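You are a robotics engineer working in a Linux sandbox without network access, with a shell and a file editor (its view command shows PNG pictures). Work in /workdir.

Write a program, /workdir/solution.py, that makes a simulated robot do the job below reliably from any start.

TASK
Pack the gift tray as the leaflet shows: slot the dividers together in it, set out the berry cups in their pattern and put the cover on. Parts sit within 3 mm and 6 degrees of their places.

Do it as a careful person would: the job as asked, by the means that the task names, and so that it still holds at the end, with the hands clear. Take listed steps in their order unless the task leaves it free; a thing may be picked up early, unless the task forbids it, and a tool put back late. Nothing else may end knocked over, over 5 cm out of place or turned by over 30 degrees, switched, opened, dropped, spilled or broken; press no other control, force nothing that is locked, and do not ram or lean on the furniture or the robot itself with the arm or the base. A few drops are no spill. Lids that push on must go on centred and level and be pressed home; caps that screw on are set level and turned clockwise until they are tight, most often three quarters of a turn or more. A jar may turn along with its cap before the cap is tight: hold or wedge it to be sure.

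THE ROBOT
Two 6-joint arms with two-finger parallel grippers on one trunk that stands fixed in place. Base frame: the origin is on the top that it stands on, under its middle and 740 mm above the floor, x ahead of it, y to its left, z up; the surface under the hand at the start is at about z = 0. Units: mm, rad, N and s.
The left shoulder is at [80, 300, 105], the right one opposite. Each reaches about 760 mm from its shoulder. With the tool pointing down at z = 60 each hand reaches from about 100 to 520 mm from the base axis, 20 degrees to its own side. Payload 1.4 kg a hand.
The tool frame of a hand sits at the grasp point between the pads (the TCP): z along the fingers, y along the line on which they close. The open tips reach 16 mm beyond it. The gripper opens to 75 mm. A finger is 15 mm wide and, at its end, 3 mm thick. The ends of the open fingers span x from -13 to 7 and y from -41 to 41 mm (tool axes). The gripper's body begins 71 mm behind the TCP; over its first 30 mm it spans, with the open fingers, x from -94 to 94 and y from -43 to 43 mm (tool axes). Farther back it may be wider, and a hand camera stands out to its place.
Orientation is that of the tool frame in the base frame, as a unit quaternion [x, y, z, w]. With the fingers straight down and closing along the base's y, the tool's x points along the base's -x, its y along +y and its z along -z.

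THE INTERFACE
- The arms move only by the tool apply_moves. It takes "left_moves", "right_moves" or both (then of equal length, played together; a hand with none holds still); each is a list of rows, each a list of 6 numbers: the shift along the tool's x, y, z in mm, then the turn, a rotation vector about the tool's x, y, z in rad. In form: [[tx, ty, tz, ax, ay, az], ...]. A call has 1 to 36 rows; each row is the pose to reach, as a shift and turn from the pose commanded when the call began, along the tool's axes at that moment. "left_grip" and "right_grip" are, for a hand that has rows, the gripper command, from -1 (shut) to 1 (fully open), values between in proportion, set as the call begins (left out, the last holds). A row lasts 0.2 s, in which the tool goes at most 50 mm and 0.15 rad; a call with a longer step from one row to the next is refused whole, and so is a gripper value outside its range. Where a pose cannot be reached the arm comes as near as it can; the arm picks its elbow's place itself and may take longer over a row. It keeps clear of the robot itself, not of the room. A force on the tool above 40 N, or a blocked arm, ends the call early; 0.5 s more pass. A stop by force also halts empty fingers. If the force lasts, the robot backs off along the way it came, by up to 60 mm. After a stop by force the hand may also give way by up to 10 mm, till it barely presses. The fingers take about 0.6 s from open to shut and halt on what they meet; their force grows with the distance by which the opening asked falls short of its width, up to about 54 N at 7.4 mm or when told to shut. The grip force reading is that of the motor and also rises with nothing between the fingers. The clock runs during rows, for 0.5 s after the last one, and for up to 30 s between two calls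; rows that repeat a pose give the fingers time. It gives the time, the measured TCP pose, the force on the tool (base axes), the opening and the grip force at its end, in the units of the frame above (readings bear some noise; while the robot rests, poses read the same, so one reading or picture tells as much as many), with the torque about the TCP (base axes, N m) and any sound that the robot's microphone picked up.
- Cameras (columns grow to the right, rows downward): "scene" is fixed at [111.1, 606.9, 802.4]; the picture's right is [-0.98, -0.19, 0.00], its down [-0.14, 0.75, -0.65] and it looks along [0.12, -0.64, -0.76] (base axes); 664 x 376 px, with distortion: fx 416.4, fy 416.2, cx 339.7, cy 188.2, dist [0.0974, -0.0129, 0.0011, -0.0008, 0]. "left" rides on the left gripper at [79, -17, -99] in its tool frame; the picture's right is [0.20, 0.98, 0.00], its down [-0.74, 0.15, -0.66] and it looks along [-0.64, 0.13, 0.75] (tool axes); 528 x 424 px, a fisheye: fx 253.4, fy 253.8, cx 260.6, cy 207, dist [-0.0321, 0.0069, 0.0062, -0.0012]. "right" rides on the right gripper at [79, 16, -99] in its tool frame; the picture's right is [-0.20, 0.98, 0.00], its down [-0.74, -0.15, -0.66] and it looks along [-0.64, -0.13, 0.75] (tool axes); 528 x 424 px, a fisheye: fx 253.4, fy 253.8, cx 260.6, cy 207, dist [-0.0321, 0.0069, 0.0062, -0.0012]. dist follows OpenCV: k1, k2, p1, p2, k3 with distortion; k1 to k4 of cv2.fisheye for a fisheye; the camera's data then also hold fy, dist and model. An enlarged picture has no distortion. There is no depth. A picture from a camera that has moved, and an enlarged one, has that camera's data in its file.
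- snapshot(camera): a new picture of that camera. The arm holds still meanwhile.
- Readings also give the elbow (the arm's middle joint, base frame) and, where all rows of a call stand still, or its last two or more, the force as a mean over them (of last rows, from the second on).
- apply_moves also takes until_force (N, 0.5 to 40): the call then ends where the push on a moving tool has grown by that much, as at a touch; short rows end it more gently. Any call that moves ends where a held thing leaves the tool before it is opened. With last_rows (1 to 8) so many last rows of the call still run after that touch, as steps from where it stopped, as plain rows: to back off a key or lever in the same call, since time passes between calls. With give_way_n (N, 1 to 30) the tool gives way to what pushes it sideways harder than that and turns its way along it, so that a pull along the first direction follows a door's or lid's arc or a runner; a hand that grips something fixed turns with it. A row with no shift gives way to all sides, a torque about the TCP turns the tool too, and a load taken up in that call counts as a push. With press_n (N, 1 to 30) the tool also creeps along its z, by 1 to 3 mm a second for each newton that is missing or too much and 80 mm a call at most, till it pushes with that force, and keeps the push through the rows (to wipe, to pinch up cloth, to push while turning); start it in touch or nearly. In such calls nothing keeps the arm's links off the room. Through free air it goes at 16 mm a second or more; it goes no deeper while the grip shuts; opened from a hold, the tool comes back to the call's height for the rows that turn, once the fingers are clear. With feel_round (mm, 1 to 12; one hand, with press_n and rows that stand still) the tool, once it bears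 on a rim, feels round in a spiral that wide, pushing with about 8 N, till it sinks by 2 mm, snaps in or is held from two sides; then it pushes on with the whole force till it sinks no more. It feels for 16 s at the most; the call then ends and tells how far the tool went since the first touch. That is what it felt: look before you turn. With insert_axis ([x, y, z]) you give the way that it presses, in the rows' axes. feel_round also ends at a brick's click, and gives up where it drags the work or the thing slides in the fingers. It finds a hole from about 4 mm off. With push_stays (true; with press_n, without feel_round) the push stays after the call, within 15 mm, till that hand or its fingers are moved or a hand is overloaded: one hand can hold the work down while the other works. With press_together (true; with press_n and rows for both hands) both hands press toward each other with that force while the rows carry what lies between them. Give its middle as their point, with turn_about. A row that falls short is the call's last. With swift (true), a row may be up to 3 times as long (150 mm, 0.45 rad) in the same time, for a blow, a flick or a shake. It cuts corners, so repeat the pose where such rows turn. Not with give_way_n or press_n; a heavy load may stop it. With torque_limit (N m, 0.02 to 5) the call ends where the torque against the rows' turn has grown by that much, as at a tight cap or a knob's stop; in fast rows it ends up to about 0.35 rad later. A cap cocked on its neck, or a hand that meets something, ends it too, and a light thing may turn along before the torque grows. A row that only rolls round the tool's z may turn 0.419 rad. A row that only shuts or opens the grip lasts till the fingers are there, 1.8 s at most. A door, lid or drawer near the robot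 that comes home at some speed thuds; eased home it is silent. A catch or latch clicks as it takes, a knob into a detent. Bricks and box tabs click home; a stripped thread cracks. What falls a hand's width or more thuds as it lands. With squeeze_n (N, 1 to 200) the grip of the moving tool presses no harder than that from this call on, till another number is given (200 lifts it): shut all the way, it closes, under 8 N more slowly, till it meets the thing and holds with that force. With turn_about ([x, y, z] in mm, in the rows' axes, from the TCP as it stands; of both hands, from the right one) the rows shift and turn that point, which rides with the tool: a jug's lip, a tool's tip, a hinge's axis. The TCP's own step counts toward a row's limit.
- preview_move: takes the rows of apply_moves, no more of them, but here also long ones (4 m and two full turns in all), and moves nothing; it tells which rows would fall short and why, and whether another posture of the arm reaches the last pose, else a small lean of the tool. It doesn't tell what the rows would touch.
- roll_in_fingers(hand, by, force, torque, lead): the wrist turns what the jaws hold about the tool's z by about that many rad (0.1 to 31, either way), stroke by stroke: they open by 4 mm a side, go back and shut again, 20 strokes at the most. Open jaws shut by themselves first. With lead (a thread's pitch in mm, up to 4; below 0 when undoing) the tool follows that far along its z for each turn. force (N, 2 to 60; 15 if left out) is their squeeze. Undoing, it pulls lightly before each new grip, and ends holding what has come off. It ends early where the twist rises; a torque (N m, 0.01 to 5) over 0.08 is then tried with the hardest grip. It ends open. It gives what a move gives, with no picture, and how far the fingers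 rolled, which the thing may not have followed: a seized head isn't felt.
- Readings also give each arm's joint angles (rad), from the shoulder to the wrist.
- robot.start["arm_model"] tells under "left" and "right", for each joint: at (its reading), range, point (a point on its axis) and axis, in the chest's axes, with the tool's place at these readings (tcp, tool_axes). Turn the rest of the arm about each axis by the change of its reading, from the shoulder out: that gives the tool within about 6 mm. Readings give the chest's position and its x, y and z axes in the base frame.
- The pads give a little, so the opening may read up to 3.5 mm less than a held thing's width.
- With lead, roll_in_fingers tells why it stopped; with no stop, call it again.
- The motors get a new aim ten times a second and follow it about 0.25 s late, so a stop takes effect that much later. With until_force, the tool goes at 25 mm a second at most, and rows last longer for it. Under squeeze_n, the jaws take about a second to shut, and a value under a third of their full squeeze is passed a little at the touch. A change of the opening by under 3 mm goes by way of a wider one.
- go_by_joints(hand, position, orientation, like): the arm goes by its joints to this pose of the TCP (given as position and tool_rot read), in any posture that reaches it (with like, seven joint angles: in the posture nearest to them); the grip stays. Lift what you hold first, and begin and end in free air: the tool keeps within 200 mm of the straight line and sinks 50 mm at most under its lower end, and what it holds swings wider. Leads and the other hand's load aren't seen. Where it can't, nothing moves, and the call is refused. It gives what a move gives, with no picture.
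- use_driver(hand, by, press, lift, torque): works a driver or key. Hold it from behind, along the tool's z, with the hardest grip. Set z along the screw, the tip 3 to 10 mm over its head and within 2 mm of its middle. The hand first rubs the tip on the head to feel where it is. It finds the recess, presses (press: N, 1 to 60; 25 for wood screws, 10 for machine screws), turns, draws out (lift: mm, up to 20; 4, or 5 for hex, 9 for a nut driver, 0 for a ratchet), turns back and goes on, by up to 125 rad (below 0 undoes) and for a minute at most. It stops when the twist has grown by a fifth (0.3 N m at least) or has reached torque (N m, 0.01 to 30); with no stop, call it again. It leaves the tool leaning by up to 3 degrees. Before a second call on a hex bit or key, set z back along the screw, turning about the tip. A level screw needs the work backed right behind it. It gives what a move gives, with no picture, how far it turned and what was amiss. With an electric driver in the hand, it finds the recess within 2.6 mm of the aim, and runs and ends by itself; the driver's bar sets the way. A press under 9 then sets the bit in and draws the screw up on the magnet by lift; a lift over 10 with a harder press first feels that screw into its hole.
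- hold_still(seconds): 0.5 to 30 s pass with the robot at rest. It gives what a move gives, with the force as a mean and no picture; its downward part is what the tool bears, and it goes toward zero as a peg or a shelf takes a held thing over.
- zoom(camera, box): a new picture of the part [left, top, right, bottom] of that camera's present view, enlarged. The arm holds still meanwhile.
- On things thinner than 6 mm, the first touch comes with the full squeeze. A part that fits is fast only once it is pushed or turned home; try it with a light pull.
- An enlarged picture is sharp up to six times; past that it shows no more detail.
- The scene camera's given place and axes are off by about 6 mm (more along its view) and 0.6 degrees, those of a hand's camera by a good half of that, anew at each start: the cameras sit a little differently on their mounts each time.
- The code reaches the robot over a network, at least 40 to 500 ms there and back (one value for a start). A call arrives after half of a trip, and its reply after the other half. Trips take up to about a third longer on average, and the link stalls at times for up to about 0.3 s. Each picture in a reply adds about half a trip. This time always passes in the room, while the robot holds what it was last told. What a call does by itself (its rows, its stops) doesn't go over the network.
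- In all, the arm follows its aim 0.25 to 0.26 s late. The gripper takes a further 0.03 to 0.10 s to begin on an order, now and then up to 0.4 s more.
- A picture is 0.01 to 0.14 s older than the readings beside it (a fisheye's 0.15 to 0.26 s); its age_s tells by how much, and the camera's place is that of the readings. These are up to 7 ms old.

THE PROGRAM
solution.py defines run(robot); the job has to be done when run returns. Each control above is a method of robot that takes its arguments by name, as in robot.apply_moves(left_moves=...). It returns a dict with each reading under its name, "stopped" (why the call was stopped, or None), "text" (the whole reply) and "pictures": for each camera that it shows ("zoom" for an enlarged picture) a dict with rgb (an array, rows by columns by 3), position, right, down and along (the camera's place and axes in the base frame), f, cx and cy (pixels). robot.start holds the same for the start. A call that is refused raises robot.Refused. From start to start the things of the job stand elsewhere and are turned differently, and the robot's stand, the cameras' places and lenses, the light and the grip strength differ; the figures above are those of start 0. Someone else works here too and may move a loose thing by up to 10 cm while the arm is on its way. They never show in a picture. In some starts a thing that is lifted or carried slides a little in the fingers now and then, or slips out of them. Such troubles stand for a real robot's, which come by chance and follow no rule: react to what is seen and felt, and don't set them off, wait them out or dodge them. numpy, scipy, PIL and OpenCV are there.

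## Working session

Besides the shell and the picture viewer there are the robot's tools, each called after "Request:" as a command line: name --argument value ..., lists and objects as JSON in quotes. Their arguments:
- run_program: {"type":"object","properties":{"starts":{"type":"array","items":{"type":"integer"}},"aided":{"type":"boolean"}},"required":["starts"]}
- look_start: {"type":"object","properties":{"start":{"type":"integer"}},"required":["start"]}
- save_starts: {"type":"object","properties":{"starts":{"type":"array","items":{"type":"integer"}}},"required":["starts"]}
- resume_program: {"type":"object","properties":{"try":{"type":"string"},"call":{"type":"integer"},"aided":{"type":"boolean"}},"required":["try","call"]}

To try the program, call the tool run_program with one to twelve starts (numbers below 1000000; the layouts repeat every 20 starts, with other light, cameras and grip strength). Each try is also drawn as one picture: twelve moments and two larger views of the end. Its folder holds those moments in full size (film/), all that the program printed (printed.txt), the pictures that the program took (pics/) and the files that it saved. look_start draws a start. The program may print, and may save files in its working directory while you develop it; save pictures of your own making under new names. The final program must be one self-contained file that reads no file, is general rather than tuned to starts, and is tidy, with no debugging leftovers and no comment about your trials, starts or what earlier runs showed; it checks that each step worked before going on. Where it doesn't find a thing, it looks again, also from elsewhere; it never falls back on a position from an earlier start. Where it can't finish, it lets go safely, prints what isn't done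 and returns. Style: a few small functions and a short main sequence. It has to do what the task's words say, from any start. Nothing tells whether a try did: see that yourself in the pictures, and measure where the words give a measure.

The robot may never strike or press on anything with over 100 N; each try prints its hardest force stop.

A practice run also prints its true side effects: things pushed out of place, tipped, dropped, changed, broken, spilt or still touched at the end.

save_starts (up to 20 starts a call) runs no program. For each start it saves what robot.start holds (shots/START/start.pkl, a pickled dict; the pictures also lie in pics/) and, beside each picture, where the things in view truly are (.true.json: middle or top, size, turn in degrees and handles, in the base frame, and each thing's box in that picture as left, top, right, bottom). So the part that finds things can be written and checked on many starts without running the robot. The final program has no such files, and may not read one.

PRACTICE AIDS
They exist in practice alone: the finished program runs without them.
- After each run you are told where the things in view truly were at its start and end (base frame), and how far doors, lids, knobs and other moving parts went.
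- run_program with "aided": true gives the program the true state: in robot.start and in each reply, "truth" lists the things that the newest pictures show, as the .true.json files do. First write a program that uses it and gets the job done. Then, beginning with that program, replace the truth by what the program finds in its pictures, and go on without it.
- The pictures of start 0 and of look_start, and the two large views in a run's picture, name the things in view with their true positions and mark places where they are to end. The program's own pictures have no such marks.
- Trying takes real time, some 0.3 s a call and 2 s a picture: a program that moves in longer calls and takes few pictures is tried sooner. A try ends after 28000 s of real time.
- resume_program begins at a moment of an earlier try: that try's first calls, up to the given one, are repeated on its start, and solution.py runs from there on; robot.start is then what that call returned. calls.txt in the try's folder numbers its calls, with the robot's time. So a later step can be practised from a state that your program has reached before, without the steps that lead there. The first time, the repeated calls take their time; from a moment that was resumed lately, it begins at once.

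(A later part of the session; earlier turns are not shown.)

```bash
cd /workdir; wc -l src/*.py; ls
```

```text
   98 src/a_geometry.py
  234 src/b_picture.py
  174 src/c_arm.py
  254 src/d_parts.py
  111 src/e_bench.py
  402 src/f_steps.py
 1273 total
dev
m.png
main.py
mont.py
pics
runs
shots
solution.py
src
start0
tab.py
```

```bash
cd /workdir; cat src/a_geometry.py src/b_picture.py
```

```text
"""Packs the berry gift tray: gold dividers, white dividers, berry cups, cover.

Everything is reckoned in the board's frame: origin on the table under the tray's usual place,
x away from the robot, y to its left, z up; mm and rad. The joint readings are some degrees
off, so each picture of a hand camera is matched to the tray and its board, which corrects
a model of the arm. Parts are measured in the same pictures, before, in and after the grip.
"""
import itertools

import cv2
import numpy as np
from numpy.linalg import inv, norm
from scipy.linalg import block_diag
from scipy.spatial.transform import Rotation

# The kit.
BOARD_Z, FLOOR_Z, RIM_Z = 12.0, 17.0, 45.0
BOARD = ((-115, -370, 0), (215, 370, BOARD_Z))
MAT = ((-112, -367.5, 0), (212.5, 367.5, BOARD_Z))
TRAY = [((-97, -97, BOARD_Z), (97, 97, FLOOR_Z)),
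        ((-87, -87, FLOOR_Z), (-85, 87, RIM_Z)), ((85, -87, FLOOR_Z), (87, 87, RIM_Z)),
        ((-87, -87, FLOOR_Z), (87, -85, RIM_Z)), ((-87, 85, FLOOR_Z), (87, 87, RIM_Z))]
HOLDERS = [(-75, 255), (-30, 255), (140, 0), (185, 0)]
PITCH = 57.0


class Failed(Exception):
    """A step that did not work."""


# ---------------------------------------------------------------- geometry

def pose(shift=(0, 0, 0), turn=(0, 0, 0)):
    """4 x 4 transforms from shifts and rotation vectors."""
    shift, turn = np.broadcast_arrays(np.array(shift, float), np.array(turn, float))
    out = np.zeros(shift.shape[:-1] + (4, 4))
    out[..., :3, :3] = Rotation.from_rotvec(turn.reshape(-1, 3).copy()).as_matrix().reshape(out.shape[:-2] + (3, 3))
    out[..., :3, 3], out[..., 3, 3] = shift, 1
    return out


def pose6(x):
    return pose(x[..., :3], x[..., 3:])


def vector6(transform):
    """The inverse of pose6."""
    turn = Rotation.from_matrix(transform[..., :3, :3].reshape(-1, 3, 3)).as_rotvec()
    return np.concatenate([transform[..., :3, 3], turn.reshape(transform.shape[:-2] + (3,))], -1)


def about(axis, degrees):
    return pose(turn=np.radians(degrees) * np.eye(3)["xyz".index(axis)])


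def turns(axis, degrees):
    return np.array([about(axis, angle) for angle in degrees])


def pairs(first, second):
    """Every transform of one list followed by every one of another."""
    return (np.array(first)[:, None] @ np.array(second)).reshape(-1, 4, 4)


def moved(transform, points):
    return np.asarray(points, float) @ transform[..., :3, :3].swapaxes(-1, -2) + transform[..., None, :3, 3]


def unit(v):
    return v / (norm(v, axis=-1, keepdims=True) + 1e-12)


def raised(transform, height):
    return pose((0, 0, height)) @ transform


def gap(goal, now):
    """Shift and turn from one pose to another, in the board's axes."""
    turn = vector6(goal @ inv(now))[..., 3:]
    return np.concatenate([goal[..., :3, 3] - now[..., :3, 3], turn], -1)


def lean(transform):
    """Degrees between the pose's z and the vertical."""
    return np.degrees(np.arccos(np.clip(transform[2, 2], -1, 1)))


def spread(shift, degrees):
    """Covariance of a pose from its standard deviations."""
    return np.diag(np.r_[np.broadcast_to(shift, 3), np.radians(np.broadcast_to(degrees, 3))] ** 2 + 1e-12)


def block(low, high, rounding=0.0, frame=np.eye(4)):
    """A rounded box: its pose, its half size and the radius that is added all round."""
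    return frame @ pose(np.add(low, high) / 2), np.subtract(high, low) / 2, rounding


DOWN = about("y", 180)


# ---------------------------------------------------------------- pictures

TEAL, PURPLE, WOOD, WHITE, PINK, DARK, LEAF, RED, RIBBON, BLACK, OTHER = (1 << k for k in range(11))
GOLD, ANY = WOOD | DARK, (1 << 11) - 1
NO_MATCHES = np.zeros((0, 3)), np.zeros((0, 2)), np.zeros(0), 8


def colour_labels(red, blue, light):
    """One colour bit a pixel, from log(R/G), log(B/G) and the brightness."""
    neutral = (abs(red - 0.02) < 0.14) & (abs(blue + 0.04) < 0.15)
    around = cv2.morphologyEx(cv2.blur(light, (15, 15)), cv2.MORPH_CLOSE, np.ones((121, 121)))
    rules = [(BLACK, (light < 14) | (neutral & (light < 56))),
             (TEAL, (red < -0.13) & (blue > -0.22)),
             (PURPLE, (blue > 0.22) & (red > 0.05) & (blue > red - 0.1)),
             (RIBBON, (red > 0.48) & (blue > 0.08)),
             (RED, red > 0.7),
             (LEAF, (red < 0.03) & (blue < -0.33)),
             (WHITE, neutral),
             (PINK, (red > 0.15) & (blue > -0.1)),
             (DARK, (red > 0.12) & (light < around * np.clip(0.62 + 1.2 * (red + blue), 0.42, 0.8))),
             (WOOD, blue < -0.18)]
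    return np.select([rule for _, rule in rules], [label for label, _ in rules], OTHER).astype(np.uint16)


class Picture:
    """A picture with its lens and colour labels. cast sums up the colour of the mat in that camera."""

    def __init__(self, data, cast):
        self.focal = np.array([data["f"], data.get("fy", data["f"])])
        self.centre = np.array([data["cx"], data["cy"]])
        self.fisheye = data.get("model") == "fisheye"
        self.bend = np.r_[1, data.get("dist", [0, 0])[:4 if self.fisheye else 2]][::-1]
        self.camera = pose(data["position"], Rotation.from_matrix(np.c_[data["right"], data["down"], data["along"]]).as_rotvec())
        self.rgb = cv2.GaussianBlur(data["rgb"].astype(np.float32), (0, 0), 0.6)
        logs, light = np.log(self.rgb + 4), self.rgb.mean(2)
        red, blue = logs[..., 0] - logs[..., 1], logs[..., 2] - logs[..., 1]
        mat = (red < -0.11) & (abs(blue) < 0.2) & (light > 45)
        if mat.sum() > 500:
            cast += mat.sum() * np.array([np.median(red[mat]) + 0.24, np.median(blue[mat]), 1])
        self.labels = colour_labels(red - cast[0] / cast[2], blue - cast[1] / cast[2], light)
        self.hidden = cv2.dilate((cv2.blur(light, (5, 5)) < 5).astype(np.uint8), np.ones((7, 7)))

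    def pixels(self, points):
        """Where points, given in the camera's frame, appear."""
        across = np.hypot(points[..., 0], points[..., 1]) + 1e-9
        angle = np.arctan2(across, points[..., 2])
        radius = np.minimum(angle, 1.7) if self.fisheye else np.tan(np.minimum(angle, 1.0))
        return points[..., :2] * (radius * np.polyval(self.bend, radius ** 2) / across)[..., None] * self.focal + self.centre

    def rays(self, pixels):
        flat = (pixels - self.centre) / self.focal
        radius = bent = norm(flat, axis=-1, keepdims=True)
        for _ in range(6):
            radius = bent / np.polyval(self.bend, radius ** 2)
        angle = radius if self.fisheye else np.arctan(radius)
        return np.concatenate([unit(flat) * np.sin(angle), np.cos(angle)], -1)

    def labels_at(self, pixels):
        """The labels at these pixels; 0 outside the picture and behind the gripper."""
        last = np.array(self.labels.shape[::-1]) - 1
        u, v = np.moveaxis(np.clip(np.rint(pixels), 0, last).astype(int), -1, 0)
        return self.labels[v, u] * (((pixels >= 1) & (pixels < last)).all(-1) & (self.hidden[v, u] == 0))

    def labels_on(self, points):
        return self.labels_at(self.pixels(moved(inv(self.camera), points)))

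    def edges(self, pixels, normals, inner, outer, reach, by_light):
        """How far along each normal the colour turns from inner to outer, or NaN."""
        steps = np.arange(-reach - 5, reach + 5.1, 0.5)
        lines = (pixels[:, None] + steps[:, None] * normals[:, None]).astype(np.float32)
        side = (normals[:, None, ::-1] * (1, -1)).astype(np.float32)
        rgb = sum(cv2.remap(self.rgb, lines + s * side, None, cv2.INTER_LINEAR, borderMode=cv2.BORDER_REPLICATE) for s in (-1, 1)) / 2
        labels, at = self.labels_at(lines), np.arange(10, len(steps) - 10)
        slope = rgb[:, at + 1] - rgb[:, at - 1]
        light = slope @ (0.3, 0.59, 0.11)
        hue = np.hypot(slope[..., 0] - slope[..., 1], slope[..., 2] - slope[..., 1])
        alike = (inner == outer)[:, None]
        strength = np.where(alike, -light, np.hypot(hue, by_light * light))
        before, after = (np.bitwise_or.reduce([labels[:, at + s * k] for k in range(2, 9)]) for s in (-1, 1))
        fits = (before & inner[:, None] > 0) & (after & outer[:, None] > 0) & (labels[:, at - 3] > 0) & (labels[:, at + 3] > 0)
        fits &= alike | (labels[:, at + 7] & inner[:, None] == 0) & (labels[:, at - 4] & outer[:, None] & ~inner[:, None] & (TEAL | PURPLE) == 0)
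        peak = (strength >= np.roll(strength, 1, 1)) & (strength >= np.roll(strength, -1, 1)) & (strength > 3)
        score = (fits & peak) * strength * np.exp(-0.5 * (steps[at] / reach) ** 2)
        best, row = score[:, 1:-1].argmax(1) + 1, np.arange(len(pixels))
        a, b, c = (strength[row, best + k] for k in (-1, 0, 1))
        offset = steps[at[best]] + 0.5 * np.clip((a - c) / (2 * (a - 2 * b + c) - 1e-9), -0.5, 0.5)
        return np.where(score[row, best] > 0, offset, np.nan)


class Outlined:
    """A shape that is matched by the edges along its outline."""

    def matches(self, picture, seen, reach):
        """Its points, directions in the picture and where along these the points were found; and how many were sought."""
        points, normals, inner, outer = self.outline(picture, seen)
        if reach > 3:
            points, normals, inner, outer = (a[inner & outer != PURPLE] for a in (points, normals, inner, outer))
        if len(points) < 8:
            return NO_MATCHES
        pixels = picture.pixels(moved(seen, points))
        places = (pixels * normals).sum(1) + picture.edges(pixels, normals, inner, outer, reach, self.by_light)
        found = ~np.isnan(places)
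        return points[found], normals[found], places[found], len(points)


class Boxes(Outlined):
    """A thing made of coloured boxes (low corner, high corner, colour), seen against a background colour."""

    def __init__(self, boxes, background, by_light=0.0, spacing=3.0):
        self.low, self.high, self.colour = (np.array(column) for column in zip(*boxes))
        self.background, self.by_light = background, by_light
        points, along = [], []
        for low, high, axis in ((*box[:2], axis) for box in boxes for axis in range(3)):
            choices = [(low[k], high[k]) for k in range(3)]
            length = high[axis] - low[axis]
            if length > 8:
                choices[axis] = np.linspace(low[axis] + 3, high[axis] - 3, int(length / spacing))
                points += itertools.product(*choices)
                along += [np.eye(3)[axis]] * (len(points) - len(along))
        self.points, self.along = np.array(points, float), np.array(along)

    def first_hit(self, eye, rays):
        """Distance, colour and whether it is a top face, for each ray."""
        with np.errstate(divide="ignore", invalid="ignore"):
            ends = np.array([(corner - eye) / rays[:, None] for corner in (self.low, self.high)])
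        enter, leave = ends.min(0), ends.max(0).min(2)
        distance = np.where((enter.max(2) <= leave) & (leave > 0), enter.max(2), np.inf)
        row, box = np.arange(len(rays)), distance.argmin(1)
        distance, top = distance[row, box], enter[row, box].argmax(1) == 2
        missed = np.isinf(distance) | (self.colour[box] == TEAL) & ~top
        return distance, np.where(missed, self.background, self.colour[box]), top

    def outline(self, picture, seen):
        """Edge points in view, their normals in the picture and the colours on both sides."""
        eye = inv(seen)[:3, 3]
        keep = picture.labels_at(picture.pixels(moved(seen, self.points))) > 0
        keep[keep] = self.first_hit(eye, unit(self.points[keep] - eye))[0] > norm(self.points[keep] - eye, axis=1) - 0.3
        points = self.points[keep]
        pixels = picture.pixels(moved(seen, points))
        normals = unit(picture.pixels(moved(seen, points + 0.3 * self.along[keep])) - pixels)[:, ::-1] * (1, -1)
        (_, inner, top), (_, outer, outer_top) = (self.first_hit(eye, picture.rays(pixels + s * normals) @ seen[:3, :3]) for s in (-1.2, 1.2))
        flip = np.where(inner == outer, outer_top, inner == self.background)
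        keep = (inner != outer) | (inner == PURPLE) & (top != outer_top)
        normals[flip] *= -1
        return points[keep], normals[keep], np.where(flip, outer, inner)[keep], np.where(flip, inner, outer)[keep]


def fit(views, mean, cov, reaches):
    """Finds the parameters, with this prior, at which shapes match pictures. A view is a picture, a shape and a
    function from parameters to its pose in the camera. Returns them, their covariance and each view's matched share."""
    x, nudges, prior = np.array(mean, float), np.sqrt(np.diag(cov)) * 1e-3, inv(cov)
    for reach in reaches:
        matches = [shape.matches(picture, seen_at(x), reach) for picture, shape, seen_at in views]
        for scale in np.maximum(reach / np.array([2.5, 4, 6]), 0.55):
            trials = x + np.vstack([0 * x, np.diag(nudges)])
            by_view = [(picture.pixels(moved(seen_at(trials), points)) * normals).sum(-1) - places
                       for (picture, _, seen_at), (points, normals, places, _) in zip(views, matches)]
            misses = np.hstack(by_view)
            slopes, weights = ((misses[1:] - misses[0]) / nudges[:, None]).T, 0.25 / (scale ** 2 + misses[0] ** 2)
            information = prior + slopes.T @ (slopes * weights[:, None])
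            x = x - np.linalg.solve(information, slopes.T @ (weights * misses[0]) + prior @ (x - mean))
    return x, inv(information), [(abs(misses[0]) < 1.2).sum() / match[3] for misses, match in zip(by_view, matches)]


def fit_pose(picture, shapes, guess, frame, cov, reaches):
    """A thing's pose in the board's frame, from a guess whose covariance is given in another frame; and the matched shares."""
    before, after = inv(picture.camera) @ frame, inv(frame) @ guess
    x, _, shares = fit([(picture, shape, lambda x: before @ pose6(x) @ after) for shape in shapes], np.zeros(6), cov, reaches)
    return frame @ pose6(x) @ after, shares


LANDMARKS = Boxes([(*MAT, TEAL)] + [((x - 9.3, y + end - 8, BOARD_Z), (x + 9.3, y + end + 8, BOARD_Z + 12), GOLD)
                                    for x, y in HOLDERS for end in (-62, 62)], WOOD)


class Fingertips(Outlined):
    """The outline of both fingertips at an opening, in the tool's frame."""
    by_light = 1.0
    LINES = [((6.8, 1.8, 14), (6.6, 5.6, -6), 16), ((4, 0, 16.2), (-4, 0, 16.1), 5),
             ((-7.3, 0, 14), (-19.9, 0, 0), 10), ((5.2, 1, 16.9), (5.2, 2, 16.9), 4)]

    def __init__(self, width):
        points = np.vstack([np.linspace(a, b, n) for a, b, n in self.LINES])
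        ahead = points + np.vstack([np.tile(np.subtract(b, a) * 0.01, (n, 1)) for a, b, n in self.LINES])
        self.points, self.ahead, self.inside = (np.vstack([(p + (0, width / 2, 0)) * (1, s, 1) for s in (-1, 1)])
                                                for p in (points, ahead, np.tile((2.0, 1, 2), (len(points), 1))))

    def outline(self, picture, seen):
        pixels, ahead, inside = (picture.pixels(moved(seen, p)) for p in (self.points, self.ahead, self.inside))
        normals = unit(ahead - pixels)[:, ::-1] * (1, -1)
        normals *= np.sign(((inside - pixels) * normals).sum(1))[:, None]
        return self.points, normals, np.full(len(pixels), ANY), np.full(len(pixels), ANY)


def hide_gripper(picture, lens, width):
    """Marks the pixels that the fingers and the gripper's body cover."""
    tip = [(6.8, 2, 16), (5, 0, 16.5), (-5.5, 0, 16), (-5.5, 2, 16), (6.8, 7, -14), (-30, 0, -14), (6.8, 0, -14)]
    root = tip[4:] + [(10, 0, -66), (10, 27, -66), (-45, 0, -40), (-45, 12, -40)]
    parts = [(np.array(part) + (0, width / 2, 0)) * (1, s, 1) for part in (tip, root) for s in (-1, 1)]
    parts.append([(12, y, -66) for y in range(-70, 71, 10)] + [(0, -70, -150), (0, 70, -150)])
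    for part in parts:
        hull = cv2.convexHull(np.rint(picture.pixels(moved(inv(lens), part))).astype(np.int32))
        cv2.fillConvexPoly(picture.hidden, hull, 1)
        cv2.polylines(picture.hidden, [hull], True, 1, 3)


def plane(xs, ys, z):
    return np.stack(np.meshgrid(xs, ys, [z], indexing="ij"), -1)[:, :, 0].astype(float)


def best_match(grid, maps, pattern, size, yaws):
    """Slides and turns a pattern (weights for each map, by x and y) over maps of a grid. Returns its best score and pose."""
    steps = np.arange(-size, size + 1) * (grid[0, 1, 1] - grid[0, 0, 1])
    best = (0, None)
    for yaw in yaws:
        x, y, _ = np.moveaxis(plane(steps, steps, 0) @ about("z", yaw)[:3, :3], -1, 0)
        score = sum(cv2.filter2D(seen.astype(np.float32), -1, weights, borderType=cv2.BORDER_CONSTANT) for seen, weights in zip(maps, pattern(x, y)))
        if score.max() > best[0]:
            best = (score.max(), pose(grid.reshape(-1, 3)[score.argmax()] * (1, 1, 0)) @ about("z", yaw))
    return best


def find_tray(pictures):
    """The tray's pose in the base frame, roughly: where a purple square lies on the teal mat."""
    def pattern(x, y):
        tray = np.maximum(abs(x), abs(y)) < 94
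        mat = (x > MAT[0][0]) & (x < MAT[1][0]) & (abs(y) < MAT[1][1]) & ~tray
        return 3.0 * tray - mat, mat - 2.0 * tray, -1.0 * (mat | tray)
    grid = plane(range(-150, 750, 6), range(-900, 900, 6), 22)
    labels = np.array([p.labels_on(grid) for p in pictures])
    score, place = best_match(grid, [(labels == colour).any(0) for colour in (PURPLE, TEAL, WOOD)], pattern, 75, range(-30, 31, 3))
    return place if score > 1200 else None
```

```bash
cd /workdir; cat src/c_arm.py src/d_parts.py
```

```text
# ---------------------------------------------------------------- arms

SIDES, JOINTS = ("left", "right"), [0, 1, 3, 4, 5, 6]
FOLDED = (-0.3, 1.9, 1.35, np.pi / 2, 0)
FRICTION = np.array([5, 12, 10, 8, 7, 8]) / 1000
STAND, OFFSET, SAG, PLAY, LOCAL, TOOL = (slice(k, k + 6) for k in range(0, 36, 6))
DOUBT = np.concatenate([(25, 25, 3, 0.01, 0.01, 0.06), [0.05] * 6, [0.02] * 6, [0.002] * 6, [0.002] * 6, [1.5] * 3, [0.005] * 3])


class Arm:
    """One arm: its corrected kinematics, its camera and its moves."""

    def __init__(self, robot, side, stand):
        self.robot, self.side, self.stand = robot, side, stand
        model = {key: np.array(value, float) for key, value in robot.start["arm_model"][side].items()}
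        chest = robot.start["chest position"]
        self.zero, self.limits = model["at"][JOINTS], model["range"][JOINTS].T + [[0.04], [-0.04]]
        self.axes, self.pivots = unit(model["axis"][JOINTS]), model["point"][JOINTS] + chest
        self.twists = np.zeros((6, 4, 4))
        self.twists[:, :3, :3], self.twists[:, :3, 3] = np.cross(np.eye(3), self.axes[:, None]), np.cross(self.pivots, self.axes)
        self.end = pose(model["tcp"] + chest, Rotation.from_matrix(model["tool_axes"].T).as_rotvec())
        self.errors, self.cov = np.zeros(36), np.diag(DOUBT ** 2)
        self.lag = np.array([-FRICTION, FRICTION])
        self.joints, self.slack = self.zero, np.zeros(6)
        self.aim = self.partner = self.load = None
        self.note(robot.start)
        self.cast = np.array([0, 0, 100.0])
        picture = Picture(robot.start["pictures"][side], self.cast)
        self.lens = inv(self.reading) @ picture.camera
        self.find_fingertips(picture, spread(3.5, 0.35), (18, 10, 6, 3, 2))

    def find_fingertips(self, picture, cov, reaches):
        """Corrects the camera's place on the gripper."""
        x, _, shares = fit([(picture, Fingertips(self.width), lambda x: inv(self.lens @ pose6(x)))], np.zeros(6), cov, reaches)
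        if shares[0] > 0.6:
            self.lens = self.lens @ pose6(x)

    def chain(self, joints):
        """The tool, the joints' axes and their pivots in the base frame, as the readings have it."""
        turns = (joints - self.zero)[..., None, None]
        steps = np.eye(4) + np.sin(turns) * self.twists + (1 - np.cos(turns)) * (self.twists @ self.twists)
        links = np.stack(list(itertools.accumulate(np.moveaxis(steps, -3, 0), np.matmul)), -3)
        axes, pivots = (np.einsum("...kij,kj->...ki", links[..., :3, :3], v) for v in (self.axes, self.pivots))
        return links[..., 5, :, :] @ self.end, axes, pivots + links[..., :3, 3]

    def truly(self, joints, errors=None):
        """The same in the board's frame, as they truly lie."""
        errors = self.errors if errors is None else errors
        tool, axes, pivots = self.chain(joints)
        lever = (tool[..., :3, 3] - 110 * tool[..., :3, 2])[..., None, :] - pivots
        weight = np.cross(axes, lever)[..., 2] / 300
        tool, axes, pivots = self.chain(joints + errors[..., OFFSET] + errors[..., LOCAL]
                                        + errors[..., SAG] * weight + errors[..., PLAY] * self.slack)
        stand = pose6(errors[..., STAND]) @ self.stand
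        return stand @ tool @ pose6(errors[..., TOOL]), axes @ stand[..., :3, :3].swapaxes(-1, -2), moved(stand, pivots)

    @property
    def tool(self):
        return self.truly(self.joints)[0]

    def shoulder(self):
        return self.truly(self.joints)[2][0]

    def solve(self, goals, seed=None):
        """Postures that bring the tool to these poses, and how far each falls short. The turn gives way first."""
        if seed is None:
            x, y, _ = (moved(inv(self.stand), goals[:, :3, 3]) - self.pivots[0]).T
            seed = np.c_[np.arctan2(y, x) * self.axes[0, 2], np.tile((0.4, 1.2, 1.2, np.pi / 2, 0), (len(goals), 1))]
        joints, weights = seed + np.zeros((len(goals), 6)), np.repeat([1, 60], 3)
        for _ in range(14):
            tool, axes, pivots = self.truly(joints)
            miss = gap(goals, tool) * weights
            if abs(miss).max() < 0.02:
                break
            slopes = np.concatenate([np.cross(axes, tool[:, None, :3, 3] - pivots), axes], -1) * weights
            for _ in range(2):
                step = np.linalg.solve(slopes @ slopes.swapaxes(1, 2) + 20 * np.eye(6), slopes @ miss[..., None])[..., 0]
                slopes[(joints <= self.limits[0]) & (step < 0) | (joints >= self.limits[1]) & (step > 0)] = 0
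            joints = np.clip(joints + step / np.maximum(1, abs(step).max(1, keepdims=True) / 0.5), *self.limits)
        return joints, norm(miss, axis=1)

    def note(self, reply):
        """Takes in the readings of a reply."""
        joints = np.array(reply[self.side + "_joint angles"])[JOINTS]
        change, self.joints = joints - self.joints, joints
        self.slack = np.clip(self.slack + change / 0.003, -1, 1)
        keep = np.ones(36)
        keep[LOCAL] = np.exp(-abs(change) / 0.5 - 0.01)
        self.errors = self.errors * keep
        self.cov = self.cov * np.outer(keep, keep) + np.diag(DOUBT ** 2 * (1 - keep ** 2))
        self.width = reply[self.side + "_width"]
        self.reading = pose(reply[self.side + "_position"], Rotation.from_quat(reply[self.side + "_tool_rot"]).as_rotvec())

    def look(self, tray):
        """Takes a picture and corrects the arm's model by the board and the tray in it. Returns it and the tray's place."""
        picture, place = Picture(self.robot.snapshot(camera=self.side)["pictures"][self.side], self.cast), tray.place
        hide_gripper(picture, self.lens, self.width)

        def board_seen(x):
            return inv(self.truly(self.joints, x[..., :36])[0] @ self.lens)
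        views = [(picture, LANDMARKS, board_seen), (picture, tray.shapes[0], lambda x: board_seen(x) @ tray.place @ pose6(x[..., 36:]))]
        mean, doubt = np.r_[self.errors, np.zeros(6)], block_diag(self.cov, tray.DRIFT)
        for reaches in ((6, 3, 2), (20, 12, 6, 3, 2), (60, 40, 20, 12, 6, 3, 2))[int(self.cov[0, 0] == DOUBT[0] ** 2) * 2:]:
            x, cov, picture.shares = fit(views, mean, doubt, reaches)
            if sum(picture.shares) > 0.35 * np.count_nonzero(picture.shares) > 0 and (x - mean) @ np.linalg.solve(doubt, x - mean) < 70:
                self.errors, self.cov, place = x[:36], cov[:36, :36], place @ pose6(x[36:])
                break
        else:
            picture.shares = [0, 0]
        picture.camera = self.tool @ self.lens
        return picture, place

    def play(self, rows, **options):
        """Sends rows in calls of at most 36. Tells whether they all ran."""
        if self.aim is None:
            self.aim, here = self.joints, self.chain(self.joints)[0]
            self.robot.go_by_joints(hand=self.side, position=here[:3, 3].tolist(),
                                    orientation=Rotation.from_matrix(here[:3, :3]).as_quat().tolist())
        aims = self.paced([self.aim, *rows], 48, 0.145)
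        for first in range(0, len(aims), 36):
            batch = np.array(aims[first:first + 36])
            moves = vector6(inv(self.chain(self.aim)[0]) @ self.chain(batch)[0])
            reply = self.robot.apply_moves(**{self.side + "_moves": moves.tolist()}, **options)
            self.note(reply)
            self.aim = batch[-1]
            if reply["stopped"] or "out of reach" in reply["text"]:
                self.aim = self.partner.aim = None
                return False
        return True

    def paced(self, postures, step, turn):
        """The way through these postures in rows of at most this step and turn."""
        rows = []
        for a, b in zip(postures, postures[1:]):
            tools = self.chain(np.linspace(a, b, 9))[0]
            strides = 8 * norm(gap(tools[1:], tools[:-1]).reshape(8, 2, 3), axis=2) / (step, turn)
            rows += list(np.linspace(a, b, int(strides.max()) + 2)[1:])
        return rows

    def follow(self, postures, step=35):
        """Moves through postures. The aim leads each joint by its friction, and lets that lead go at the end."""
        start, reached, lead, rows = self.joints, self.joints, self.lag.mean(0), []
        for row in self.paced([start, *postures], step, 0.12):
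            moving = abs(row - reached) > 0.0012
            lead = np.where(moving, np.where(row > reached, self.lag[1], self.lag[0]), lead)
            reached = np.where(moving, row, reached)
            rows.append(reached + lead)
        return self.play([*rows, rows[-1], reached + self.lag.mean(0)])

    def glide(self, goal, step=10):
        """Moves the tool along a straight line."""
        start = self.tool
        shift, turn = gap(goal, start).reshape(2, 3)
        shares = np.linspace(0, 1, int(max(norm(shift) / step, norm(turn) / 0.06)) + 2)[1:, None]
        line = pose(start[:3, 3] + shares * shift, shares * turn) @ pose(turn=vector6(start)[3:])
        return self.follow(self.solve(line, self.joints)[0])

    def off_by(self, goal, lever):
        """How far the tool is from a pose; turns count by this lever."""
        return norm(gap(goal, self.tool) * (1, 1, 0.5, lever / 2, lever / 2, lever))

    def settle(self, goal, within, lever=40):
        """Glides to a pose and trims till the tool is there. Tells whether it got near."""
        for trim in range(5):
            miss = self.off_by(goal, lever)
            if miss < within or miss > 6 and trim > 1 or not self.glide(goal):
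                break
        return self.off_by(goal, lever) < within + 2.5

    def grip(self, width, squeeze=200):
        rest = self.joints if self.aim is None else self.aim
        self.play([rest], **{self.side + "_grip": float(np.clip(width / 37.5 - 1, -1, 1)), "squeeze_n": squeeze})


# ---------------------------------------------------------------- finding the parts

COMPASS = np.stack([np.cos(np.arange(48) * np.pi / 24), np.sin(np.arange(48) * np.pi / 24)], -1)
BERRY_Z, STEM_Z, COVER_TOP = 35.0, 48.5, 65.0


def ground(x, y):
    """The height of what a thing stands on there."""
    on_board = (x > BOARD[0][0]) & (x < BOARD[1][0]) & (abs(y) < BOARD[1][1])
    return np.where(np.maximum(abs(x), abs(y)) < 87, FLOOR_Z, on_board * BOARD_Z)


class Stem:
    """The red spot among a berry's leaves."""

    def point(self, seen):
        """The middle of what shows of it: from the side, that lies lower."""
        return 0, 0, STEM_Z - 4.8 - 6.3 * seen[:3, 2] @ unit(moved(seen, [(0, 0, STEM_Z)])[0])

    def find(self, picture, seen):
        """Its pixel, near where it is expected, or None."""
        point = moved(seen, [self.point(seen)])[0]
        around = plane(np.arange(-24, 24.1, 0.5), np.arange(-24, 24.1, 0.5), 0)[..., :2]
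        pixels = (picture.pixels(point) + around * picture.focal[0] / norm(point)).astype(np.float32)
        logs, labels = np.log(cv2.remap(picture.rgb, pixels, None, cv2.INTER_CUBIC).clip(0) + 4), picture.labels_at(pixels)
        red, leaves = logs[..., 0] - logs[..., 1], (labels == LEAF).astype(np.float32)
        spot = cv2.GaussianBlur(red, (0, 0), 2.4) - cv2.GaussianBlur(red, (0, 0), 8)
        score = spot * (labels > 0) * (norm(around, axis=-1) < 14) * np.minimum(cv2.GaussianBlur(leaves, (0, 0), 12) / 0.08, 1)
        peak = np.unravel_index(score.argmax(), score.shape)
        weights = np.maximum(spot - spot[peak] / 2, 0) * (norm(around - around[peak], axis=-1) < 5)
        return np.tensordot(weights, pixels, 2) / weights.sum() if score[peak] > 0.15 else None

    def matches(self, picture, seen, reach):
        pixel = self.find(picture, seen)
        return NO_MATCHES if pixel is None else (np.tile(self.point(seen), (60, 1)), np.tile(np.eye(2), (30, 1)), np.tile(pixel, 30), 60)


class CupShape(Outlined):
    """A paper cup and its berry: two convex bodies, given by the heights and radii of rings."""
    by_light = 0.5
    RINGS = [[(0, 15.8), (4, 16.7), (9, 17.8), (13, 18.7), (18, 19.8), (22, 20.7)],
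             [(22, 16.1), (28, 17.5), (35, 18.1), (41, 17.5), (44.5, 15), (47, 9.5)]]
    POINTS = np.array([[(*r * way, h) for h, r in body for way in COMPASS] for body in RINGS])

    def __init__(self, colour):
        self.colour = colour

    def extents(self, picture, seen):
        """For each body, point and direction in the picture: how far out the point lies."""
        return picture.pixels(moved(seen, self.POINTS)) @ COMPASS.T

    def outline(self, picture, seen):
        extents = self.extents(picture, seen)
        body, way = np.nonzero(extents.max(1) > extents.max(1)[::-1] - 1)
        points = self.POINTS[body, extents.argmax(1)[body, way]]
        keep = picture.labels_at(picture.pixels(moved(seen, points))) > 0
        return points[keep], COMPASS[way[keep]], np.full(keep.sum(), self.colour), np.full(keep.sum(), TEAL | WOOD)

    def match(self, picture, place):
        """How well the colours bear out a cup in this pose, and the picture's weight."""
        seen = inv(picture.camera) @ place
        middle, calyx = moved(seen, [(0, 0, 22), (0, 0, STEM_Z)])
        scale = picture.focal[0] / norm(middle)
        pixels = picture.pixels(middle) + plane(range(-38, 39, 2), range(-38, 39, 2), 0).reshape(-1, 3)[:, :2] * scale
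        labels = picture.labels_at(pixels)
        inside = ((pixels @ COMPASS.T)[:, None] <= self.extents(picture, seen).max(1)).all(2).any(1)
        leafy = norm(pixels - picture.pixels(calyx), axis=1) < 13 * scale
        ours, leaves = (labels & self.colour > 0) | (labels & (LEAF | RED) > 0) & leafy, labels == LEAF
        overlap = (ours & inside).sum() / (((ours | inside) & (labels > 0) & ~(leafy & ~ours)).sum() + 1)
        facing = np.clip(-seen[:3, 2] @ unit(calyx), 0, 0.5)
        return (overlap + ((leaves & leafy).sum() - (leaves & inside & ~leafy).sum() - 25 * facing * (labels[leafy] > 0).mean()).clip(-15, 15) / 100,
                (labels[inside] > 0).mean() ** 4 * scale ** 2)


def on_side(tilt):
    return pose((0, 0, 20)) @ about("y", tilt) @ pose((0, 0, -22))


def cup_poses(x, y):
    """How a cup with its middle over this spot may rest: upright, or on its side in any direction."""
    level = pose((x, y, ground(x, y)))
    return [level] + [level @ about("z", yaw) @ on_side(tilt) for tilt in (100, 78) for yaw in range(0, 360, 30)]


def measure_cup(pictures, cup, guesses):
    """The best of these poses after fitting each to the nearest clear picture: its match by colour and by stem, and the pose."""
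    shape = cup.shapes[0]
    views = sorted(pictures, key=lambda picture: -shape.match(picture, guesses[0])[1])[:3]
    results = []
    for guess in guesses:
        cov = spread((8, 8, 0.1), 0.03 if lean(guess) < 5 else (0.5, 0.5, 15))
        place, shares = fit_pose(views[0], cup.shapes, guess, pose(moved(guess, [(0, 0, 22)])[0]), cov, (12, 6, 3, 2))
        scores, weights = np.array([shape.match(picture, place) for picture in views]).T
        results.append((scores @ weights / (weights.sum() + 0.1), shares[1], place))
    return max(results, key=lambda result: result[0] + 0.1 * result[1])


def cup_spots(pictures, colour):
    """Spots of a cup's size and colour, best first."""
    grid = plane(range(-240, 340, 4), range(-560, 600, 4), 22)
    grid[..., 2] += ground(grid[..., 0], grid[..., 1])
    votes, weight = np.zeros(grid.shape[:2]), 0.15
    for picture in pictures:
        seen = moved(inv(picture.camera), grid)
        pixels, scale = picture.pixels(seen), picture.focal[0] / norm(seen, axis=-1)
        sums = cv2.integral((picture.labels & colour > 0) * np.uint8(1) | (picture.labels == LEAF))
        shares = []
        for half in (13, 42):
            (u0, v0), (u1, v1) = (np.moveaxis(np.clip(pixels + s * (half * scale[..., None] + 1), 0, picture.labels.shape[::-1]), -1, 0).astype(int) for s in (-1, 1))
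            shares.append((sums[v1, u1] - sums[v0, u1] - sums[v1, u0] + sums[v0, u0]) / np.maximum((u1 - u0) * (v1 - v0), 1))
        trust = (picture.labels_at(pixels) > 0) * scale ** 3
        votes, weight = votes + trust * (shares[0] - shares[1]), weight + trust
    votes = cv2.blur(votes / weight, (3, 3))
    peaks = (votes == cv2.dilate(votes, np.ones((15, 15)))) & (votes > 0.2)
    return grid[peaks][np.argsort(-votes[peaks])]


RIBBONS = Boxes([((-92, -8, COVER_TOP - 0.3), (92, 8, COVER_TOP), RIBBON), ((-8, -92, COVER_TOP - 0.3), (8, 92, COVER_TOP), RIBBON)],
                ANY & ~RIBBON & ~PINK)


def flat_spot(pictures, colour, height, pattern):
    """A thing's pose on the board, roughly: where its colour, at this height, forms a square pattern."""
    grid = plane(range(-250, 420, 3), range(-600, 600, 3), height)
    labels = np.array([p.labels_on(grid) for p in pictures])
    trust = (labels > 0) * np.array([(200 / norm(grid - p.camera[:3, 3], axis=-1)) ** 3 for p in pictures])
    score, place = best_match(grid, [((labels == colour) * trust).sum(0) / (trust.sum(0) + 0.02)],
                              lambda x, y: [pattern(*np.sort([abs(x), abs(y)], 0))], 48, range(-44, 45, 4))
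    return place if score > 150 else None


class Part:
    """A part and where it is believed to be; its frame is at the middle of its underside.

    BULK: blocks that fill it. TURNS: the turns that leave it the same. GRASPS: tool poses that grip it.
    WIDTHS: the opening to approach with, the least and most when held, and the opening to let go with.
    STAGES: heights above its place where it is lined up, and how closely. TOLERANCE: how far off it may end.
    DRIFT, SLIP: how it may lie differently, and sit differently in the fingers. SURE: a match that leaves no doubt.
    """
    SURE = 0.4

    def __init__(self, name, shapes, place):
        self.name, self.shapes, self.place = name, shapes, place
        self.in_hand, self.lost, self.packed = None, place is None, False

    def blocks(self):
        return [] if self.place is None else [(self.place @ frame, half, rounding) for frame, half, rounding in self.BULK]

    def balls(self, place):
        """Balls (x, y, z, radius) that fill it in this pose."""
        return np.array([(*point, rounding) for frame, half, rounding in self.BULK for point in moved(
            place @ frame, list(itertools.product(*(np.linspace(-h, h, int(h / 15) + 1 + (h > 0)) for h in half))))])

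    def grasp_costs(self):
        return np.zeros(len(self.GRASPS))

    def fitted(self, picture):
        """Its pose as a picture has it, and how well that matches."""
        place, shares = fit_pose(picture, self.shapes, self.place, self.place, self.DRIFT, (10, 6, 3, 2))
        return place, shares[0]

    def measure(self, picture, least=1.0):
        """Corrects its place by a picture. Tells whether it matches by at least this part of a sure match."""
        place, match = self.fitted(picture)
        if match > self.SURE:
            self.place = place
        return match > least * self.SURE

    def measure_in_hand(self, picture, tool):
        """Corrects how it sits in the fingers."""
        pads, results = tool @ pose((0, 0, 8)), []
        for slip in [np.eye(4), pose((0, 0, 10)), *turns("y", (-15, 15, -35, 35))]:
            guess = pads @ slip @ inv(pads) @ tool @ self.in_hand
            results.append(fit_pose(picture, self.shapes[-1:], guess, pads, self.SLIP, (20, 10, 6, 3, 2)))
            if results[-1][1][0] > 0.5:
                break
        place, shares = max(results, key=lambda result: result[1][0])
        if shares[0] > 0.35:
            self.in_hand = inv(tool) @ place
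        self.place = tool @ self.in_hand

    def miss(self, goal):
        """How far it is from a pose; 1 is as far as is tolerated."""
        return norm(vector6(inv(goal @ self.TURNS) @ self.place) / self.TOLERANCE, axis=1).min()


class Tray(Part):
    BULK, DRIFT = [block(*box) for box in TRAY], spread((0.6, 0.6, 0.01), (0.003, 0.003, 0.25))

    def __init__(self):
        super().__init__("tray", [Boxes([(*box, PURPLE) for box in TRAY], TEAL | WOOD)], np.eye(4))

    def spot(self, pictures):
        return flat_spot(pictures, PURPLE, 25, lambda across, along: np.select([along < 75, along < 97, along < 120], [0, 1, -1.0]))

    def covers(self, poses):
        """Which of these poses lie in or over the tray."""
        return abs((inv(self.place) @ poses)[..., :2, 3]).max(-1) < 80

    def holds(self, part):
        return part.place is not None and part.in_hand is None and self.covers(part.place)


class Strip(Part):
    BULK, TURNS = [block((-83, 0, 1), (83, 0, 27), 1)], turns("z", (0, 180))
    GRASPS = pairs([pose((x, 0, z)) for x in (-35, -20, -8, 4, 20, 35) for z in (21, 24)], DOWN @ turns("y", (-15, 0)) @ pose((0, 0, -10)))
    WIDTHS, SQUEEZE, HOVER, STAGES, LEVER = (9, 0.5, 3, 9), 25, 35, [(32, 1.2)], 85
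    TOLERANCE = (10, 2.2, 2.5, 0.1, 0.035, 0.03)
    DRIFT, SLIP = spread((1.5, 1.5, 1.0), (0.6, 0.7, 1.5)), spread((3, 0.3, 2), (0.3, 3, 0.4))

    def __init__(self, name, colour, holder):
        self.holder = pose((*holder, BOARD_Z)) @ about("z", 90)
        super().__init__(name, [Boxes([((-84, -1, 0), (84, 1, 28), colour | PINK)], TEAL | PURPLE, 0.3)], self.holder)

    def grasp_costs(self):
        return abs(self.GRASPS[:, 0, 3] + 8) / 8 + self.GRASPS[:, 2, 3] / 3


class Cup(Part):
    BULK, TURNS = [block((0, 0, 20), (0, 0, 31), 20)], turns("z", range(0, 360, 15))
    GRASPS = pairs(pose((0, 0, BERRY_Z)) @ DOWN @ turns("y", range(-130, 131, 10)), pose([(0, 0, -7), (0, 0, -11)]))
    WIDTHS, SQUEEZE, HOVER, STAGES, LEVER = (58, 30, 43, 46), 10, 52, [(52, 5), (5, 1.3)], 30
    TOLERANCE = (2, 2, 4, 0.08, 0.08, 10)
    SURE, SLIP = 0.6, spread((0.7, 0.5, 1.5), (0.3, 1.5, 0.3))

    def __init__(self, name, colour):
        super().__init__(name, [CupShape(colour), Stem()], None)

    def fitted(self, picture):
        """A slanting look tells little of how far away the cup stands."""
        by_colour, by_stem, place = measure_cup([picture], self, [self.place])
        sight = unit(moved(place, [(0, 0, BERRY_Z)])[0] - picture.camera[:3, 3]) * (1, 1, 0)
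        place[:3, 3] -= sight * (sight @ (place - self.place)[:3, 3]) * norm(sight) ** 6
        return place, max(by_colour, by_stem)

    def grasp_costs(self):
        return np.tile([0, 3.0], len(self.GRASPS) // 2) + 15 * np.maximum(self.GRASPS[:, 2, 2], 0)


class Cover(Part):
    BULK, TURNS = [block((-92, -92, 0), (92, 92, COVER_TOP)), block((0, 0, 70), (0, 0, 70), 20)], turns("z", range(0, 360, 90))
    GRASPS = pairs(turns("z", range(0, 360, 30)), pose((0, 0, COVER_TOP + 10)) @ DOWN @ turns("y", (-30, -15, 0)) @ pose((0, 0, -10)))
    WIDTHS, SQUEEZE, HOVER, STAGES, LEVER = (60, 22, 44, 56), 30, 57, [(57, 4), (34, 1.5), (6, 1.5)], 90
    TOLERANCE = (2.2, 2.2, 4, 0.04, 0.04, 0.05)
    DRIFT, SLIP = spread((6, 6, 1), (2, 2, 4)), spread((3, 1, 3), (2, 4, 3))

    def __init__(self):
        super().__init__("cover", [RIBBONS], None)

    def spot(self, pictures):
        place = flat_spot(pictures, RIBBON, BOARD_Z + COVER_TOP, lambda across, along: (along < 92) * np.select([across < 9, across < 30], [1, -0.3]))
        return None if place is None else raised(place, BOARD_Z)
```

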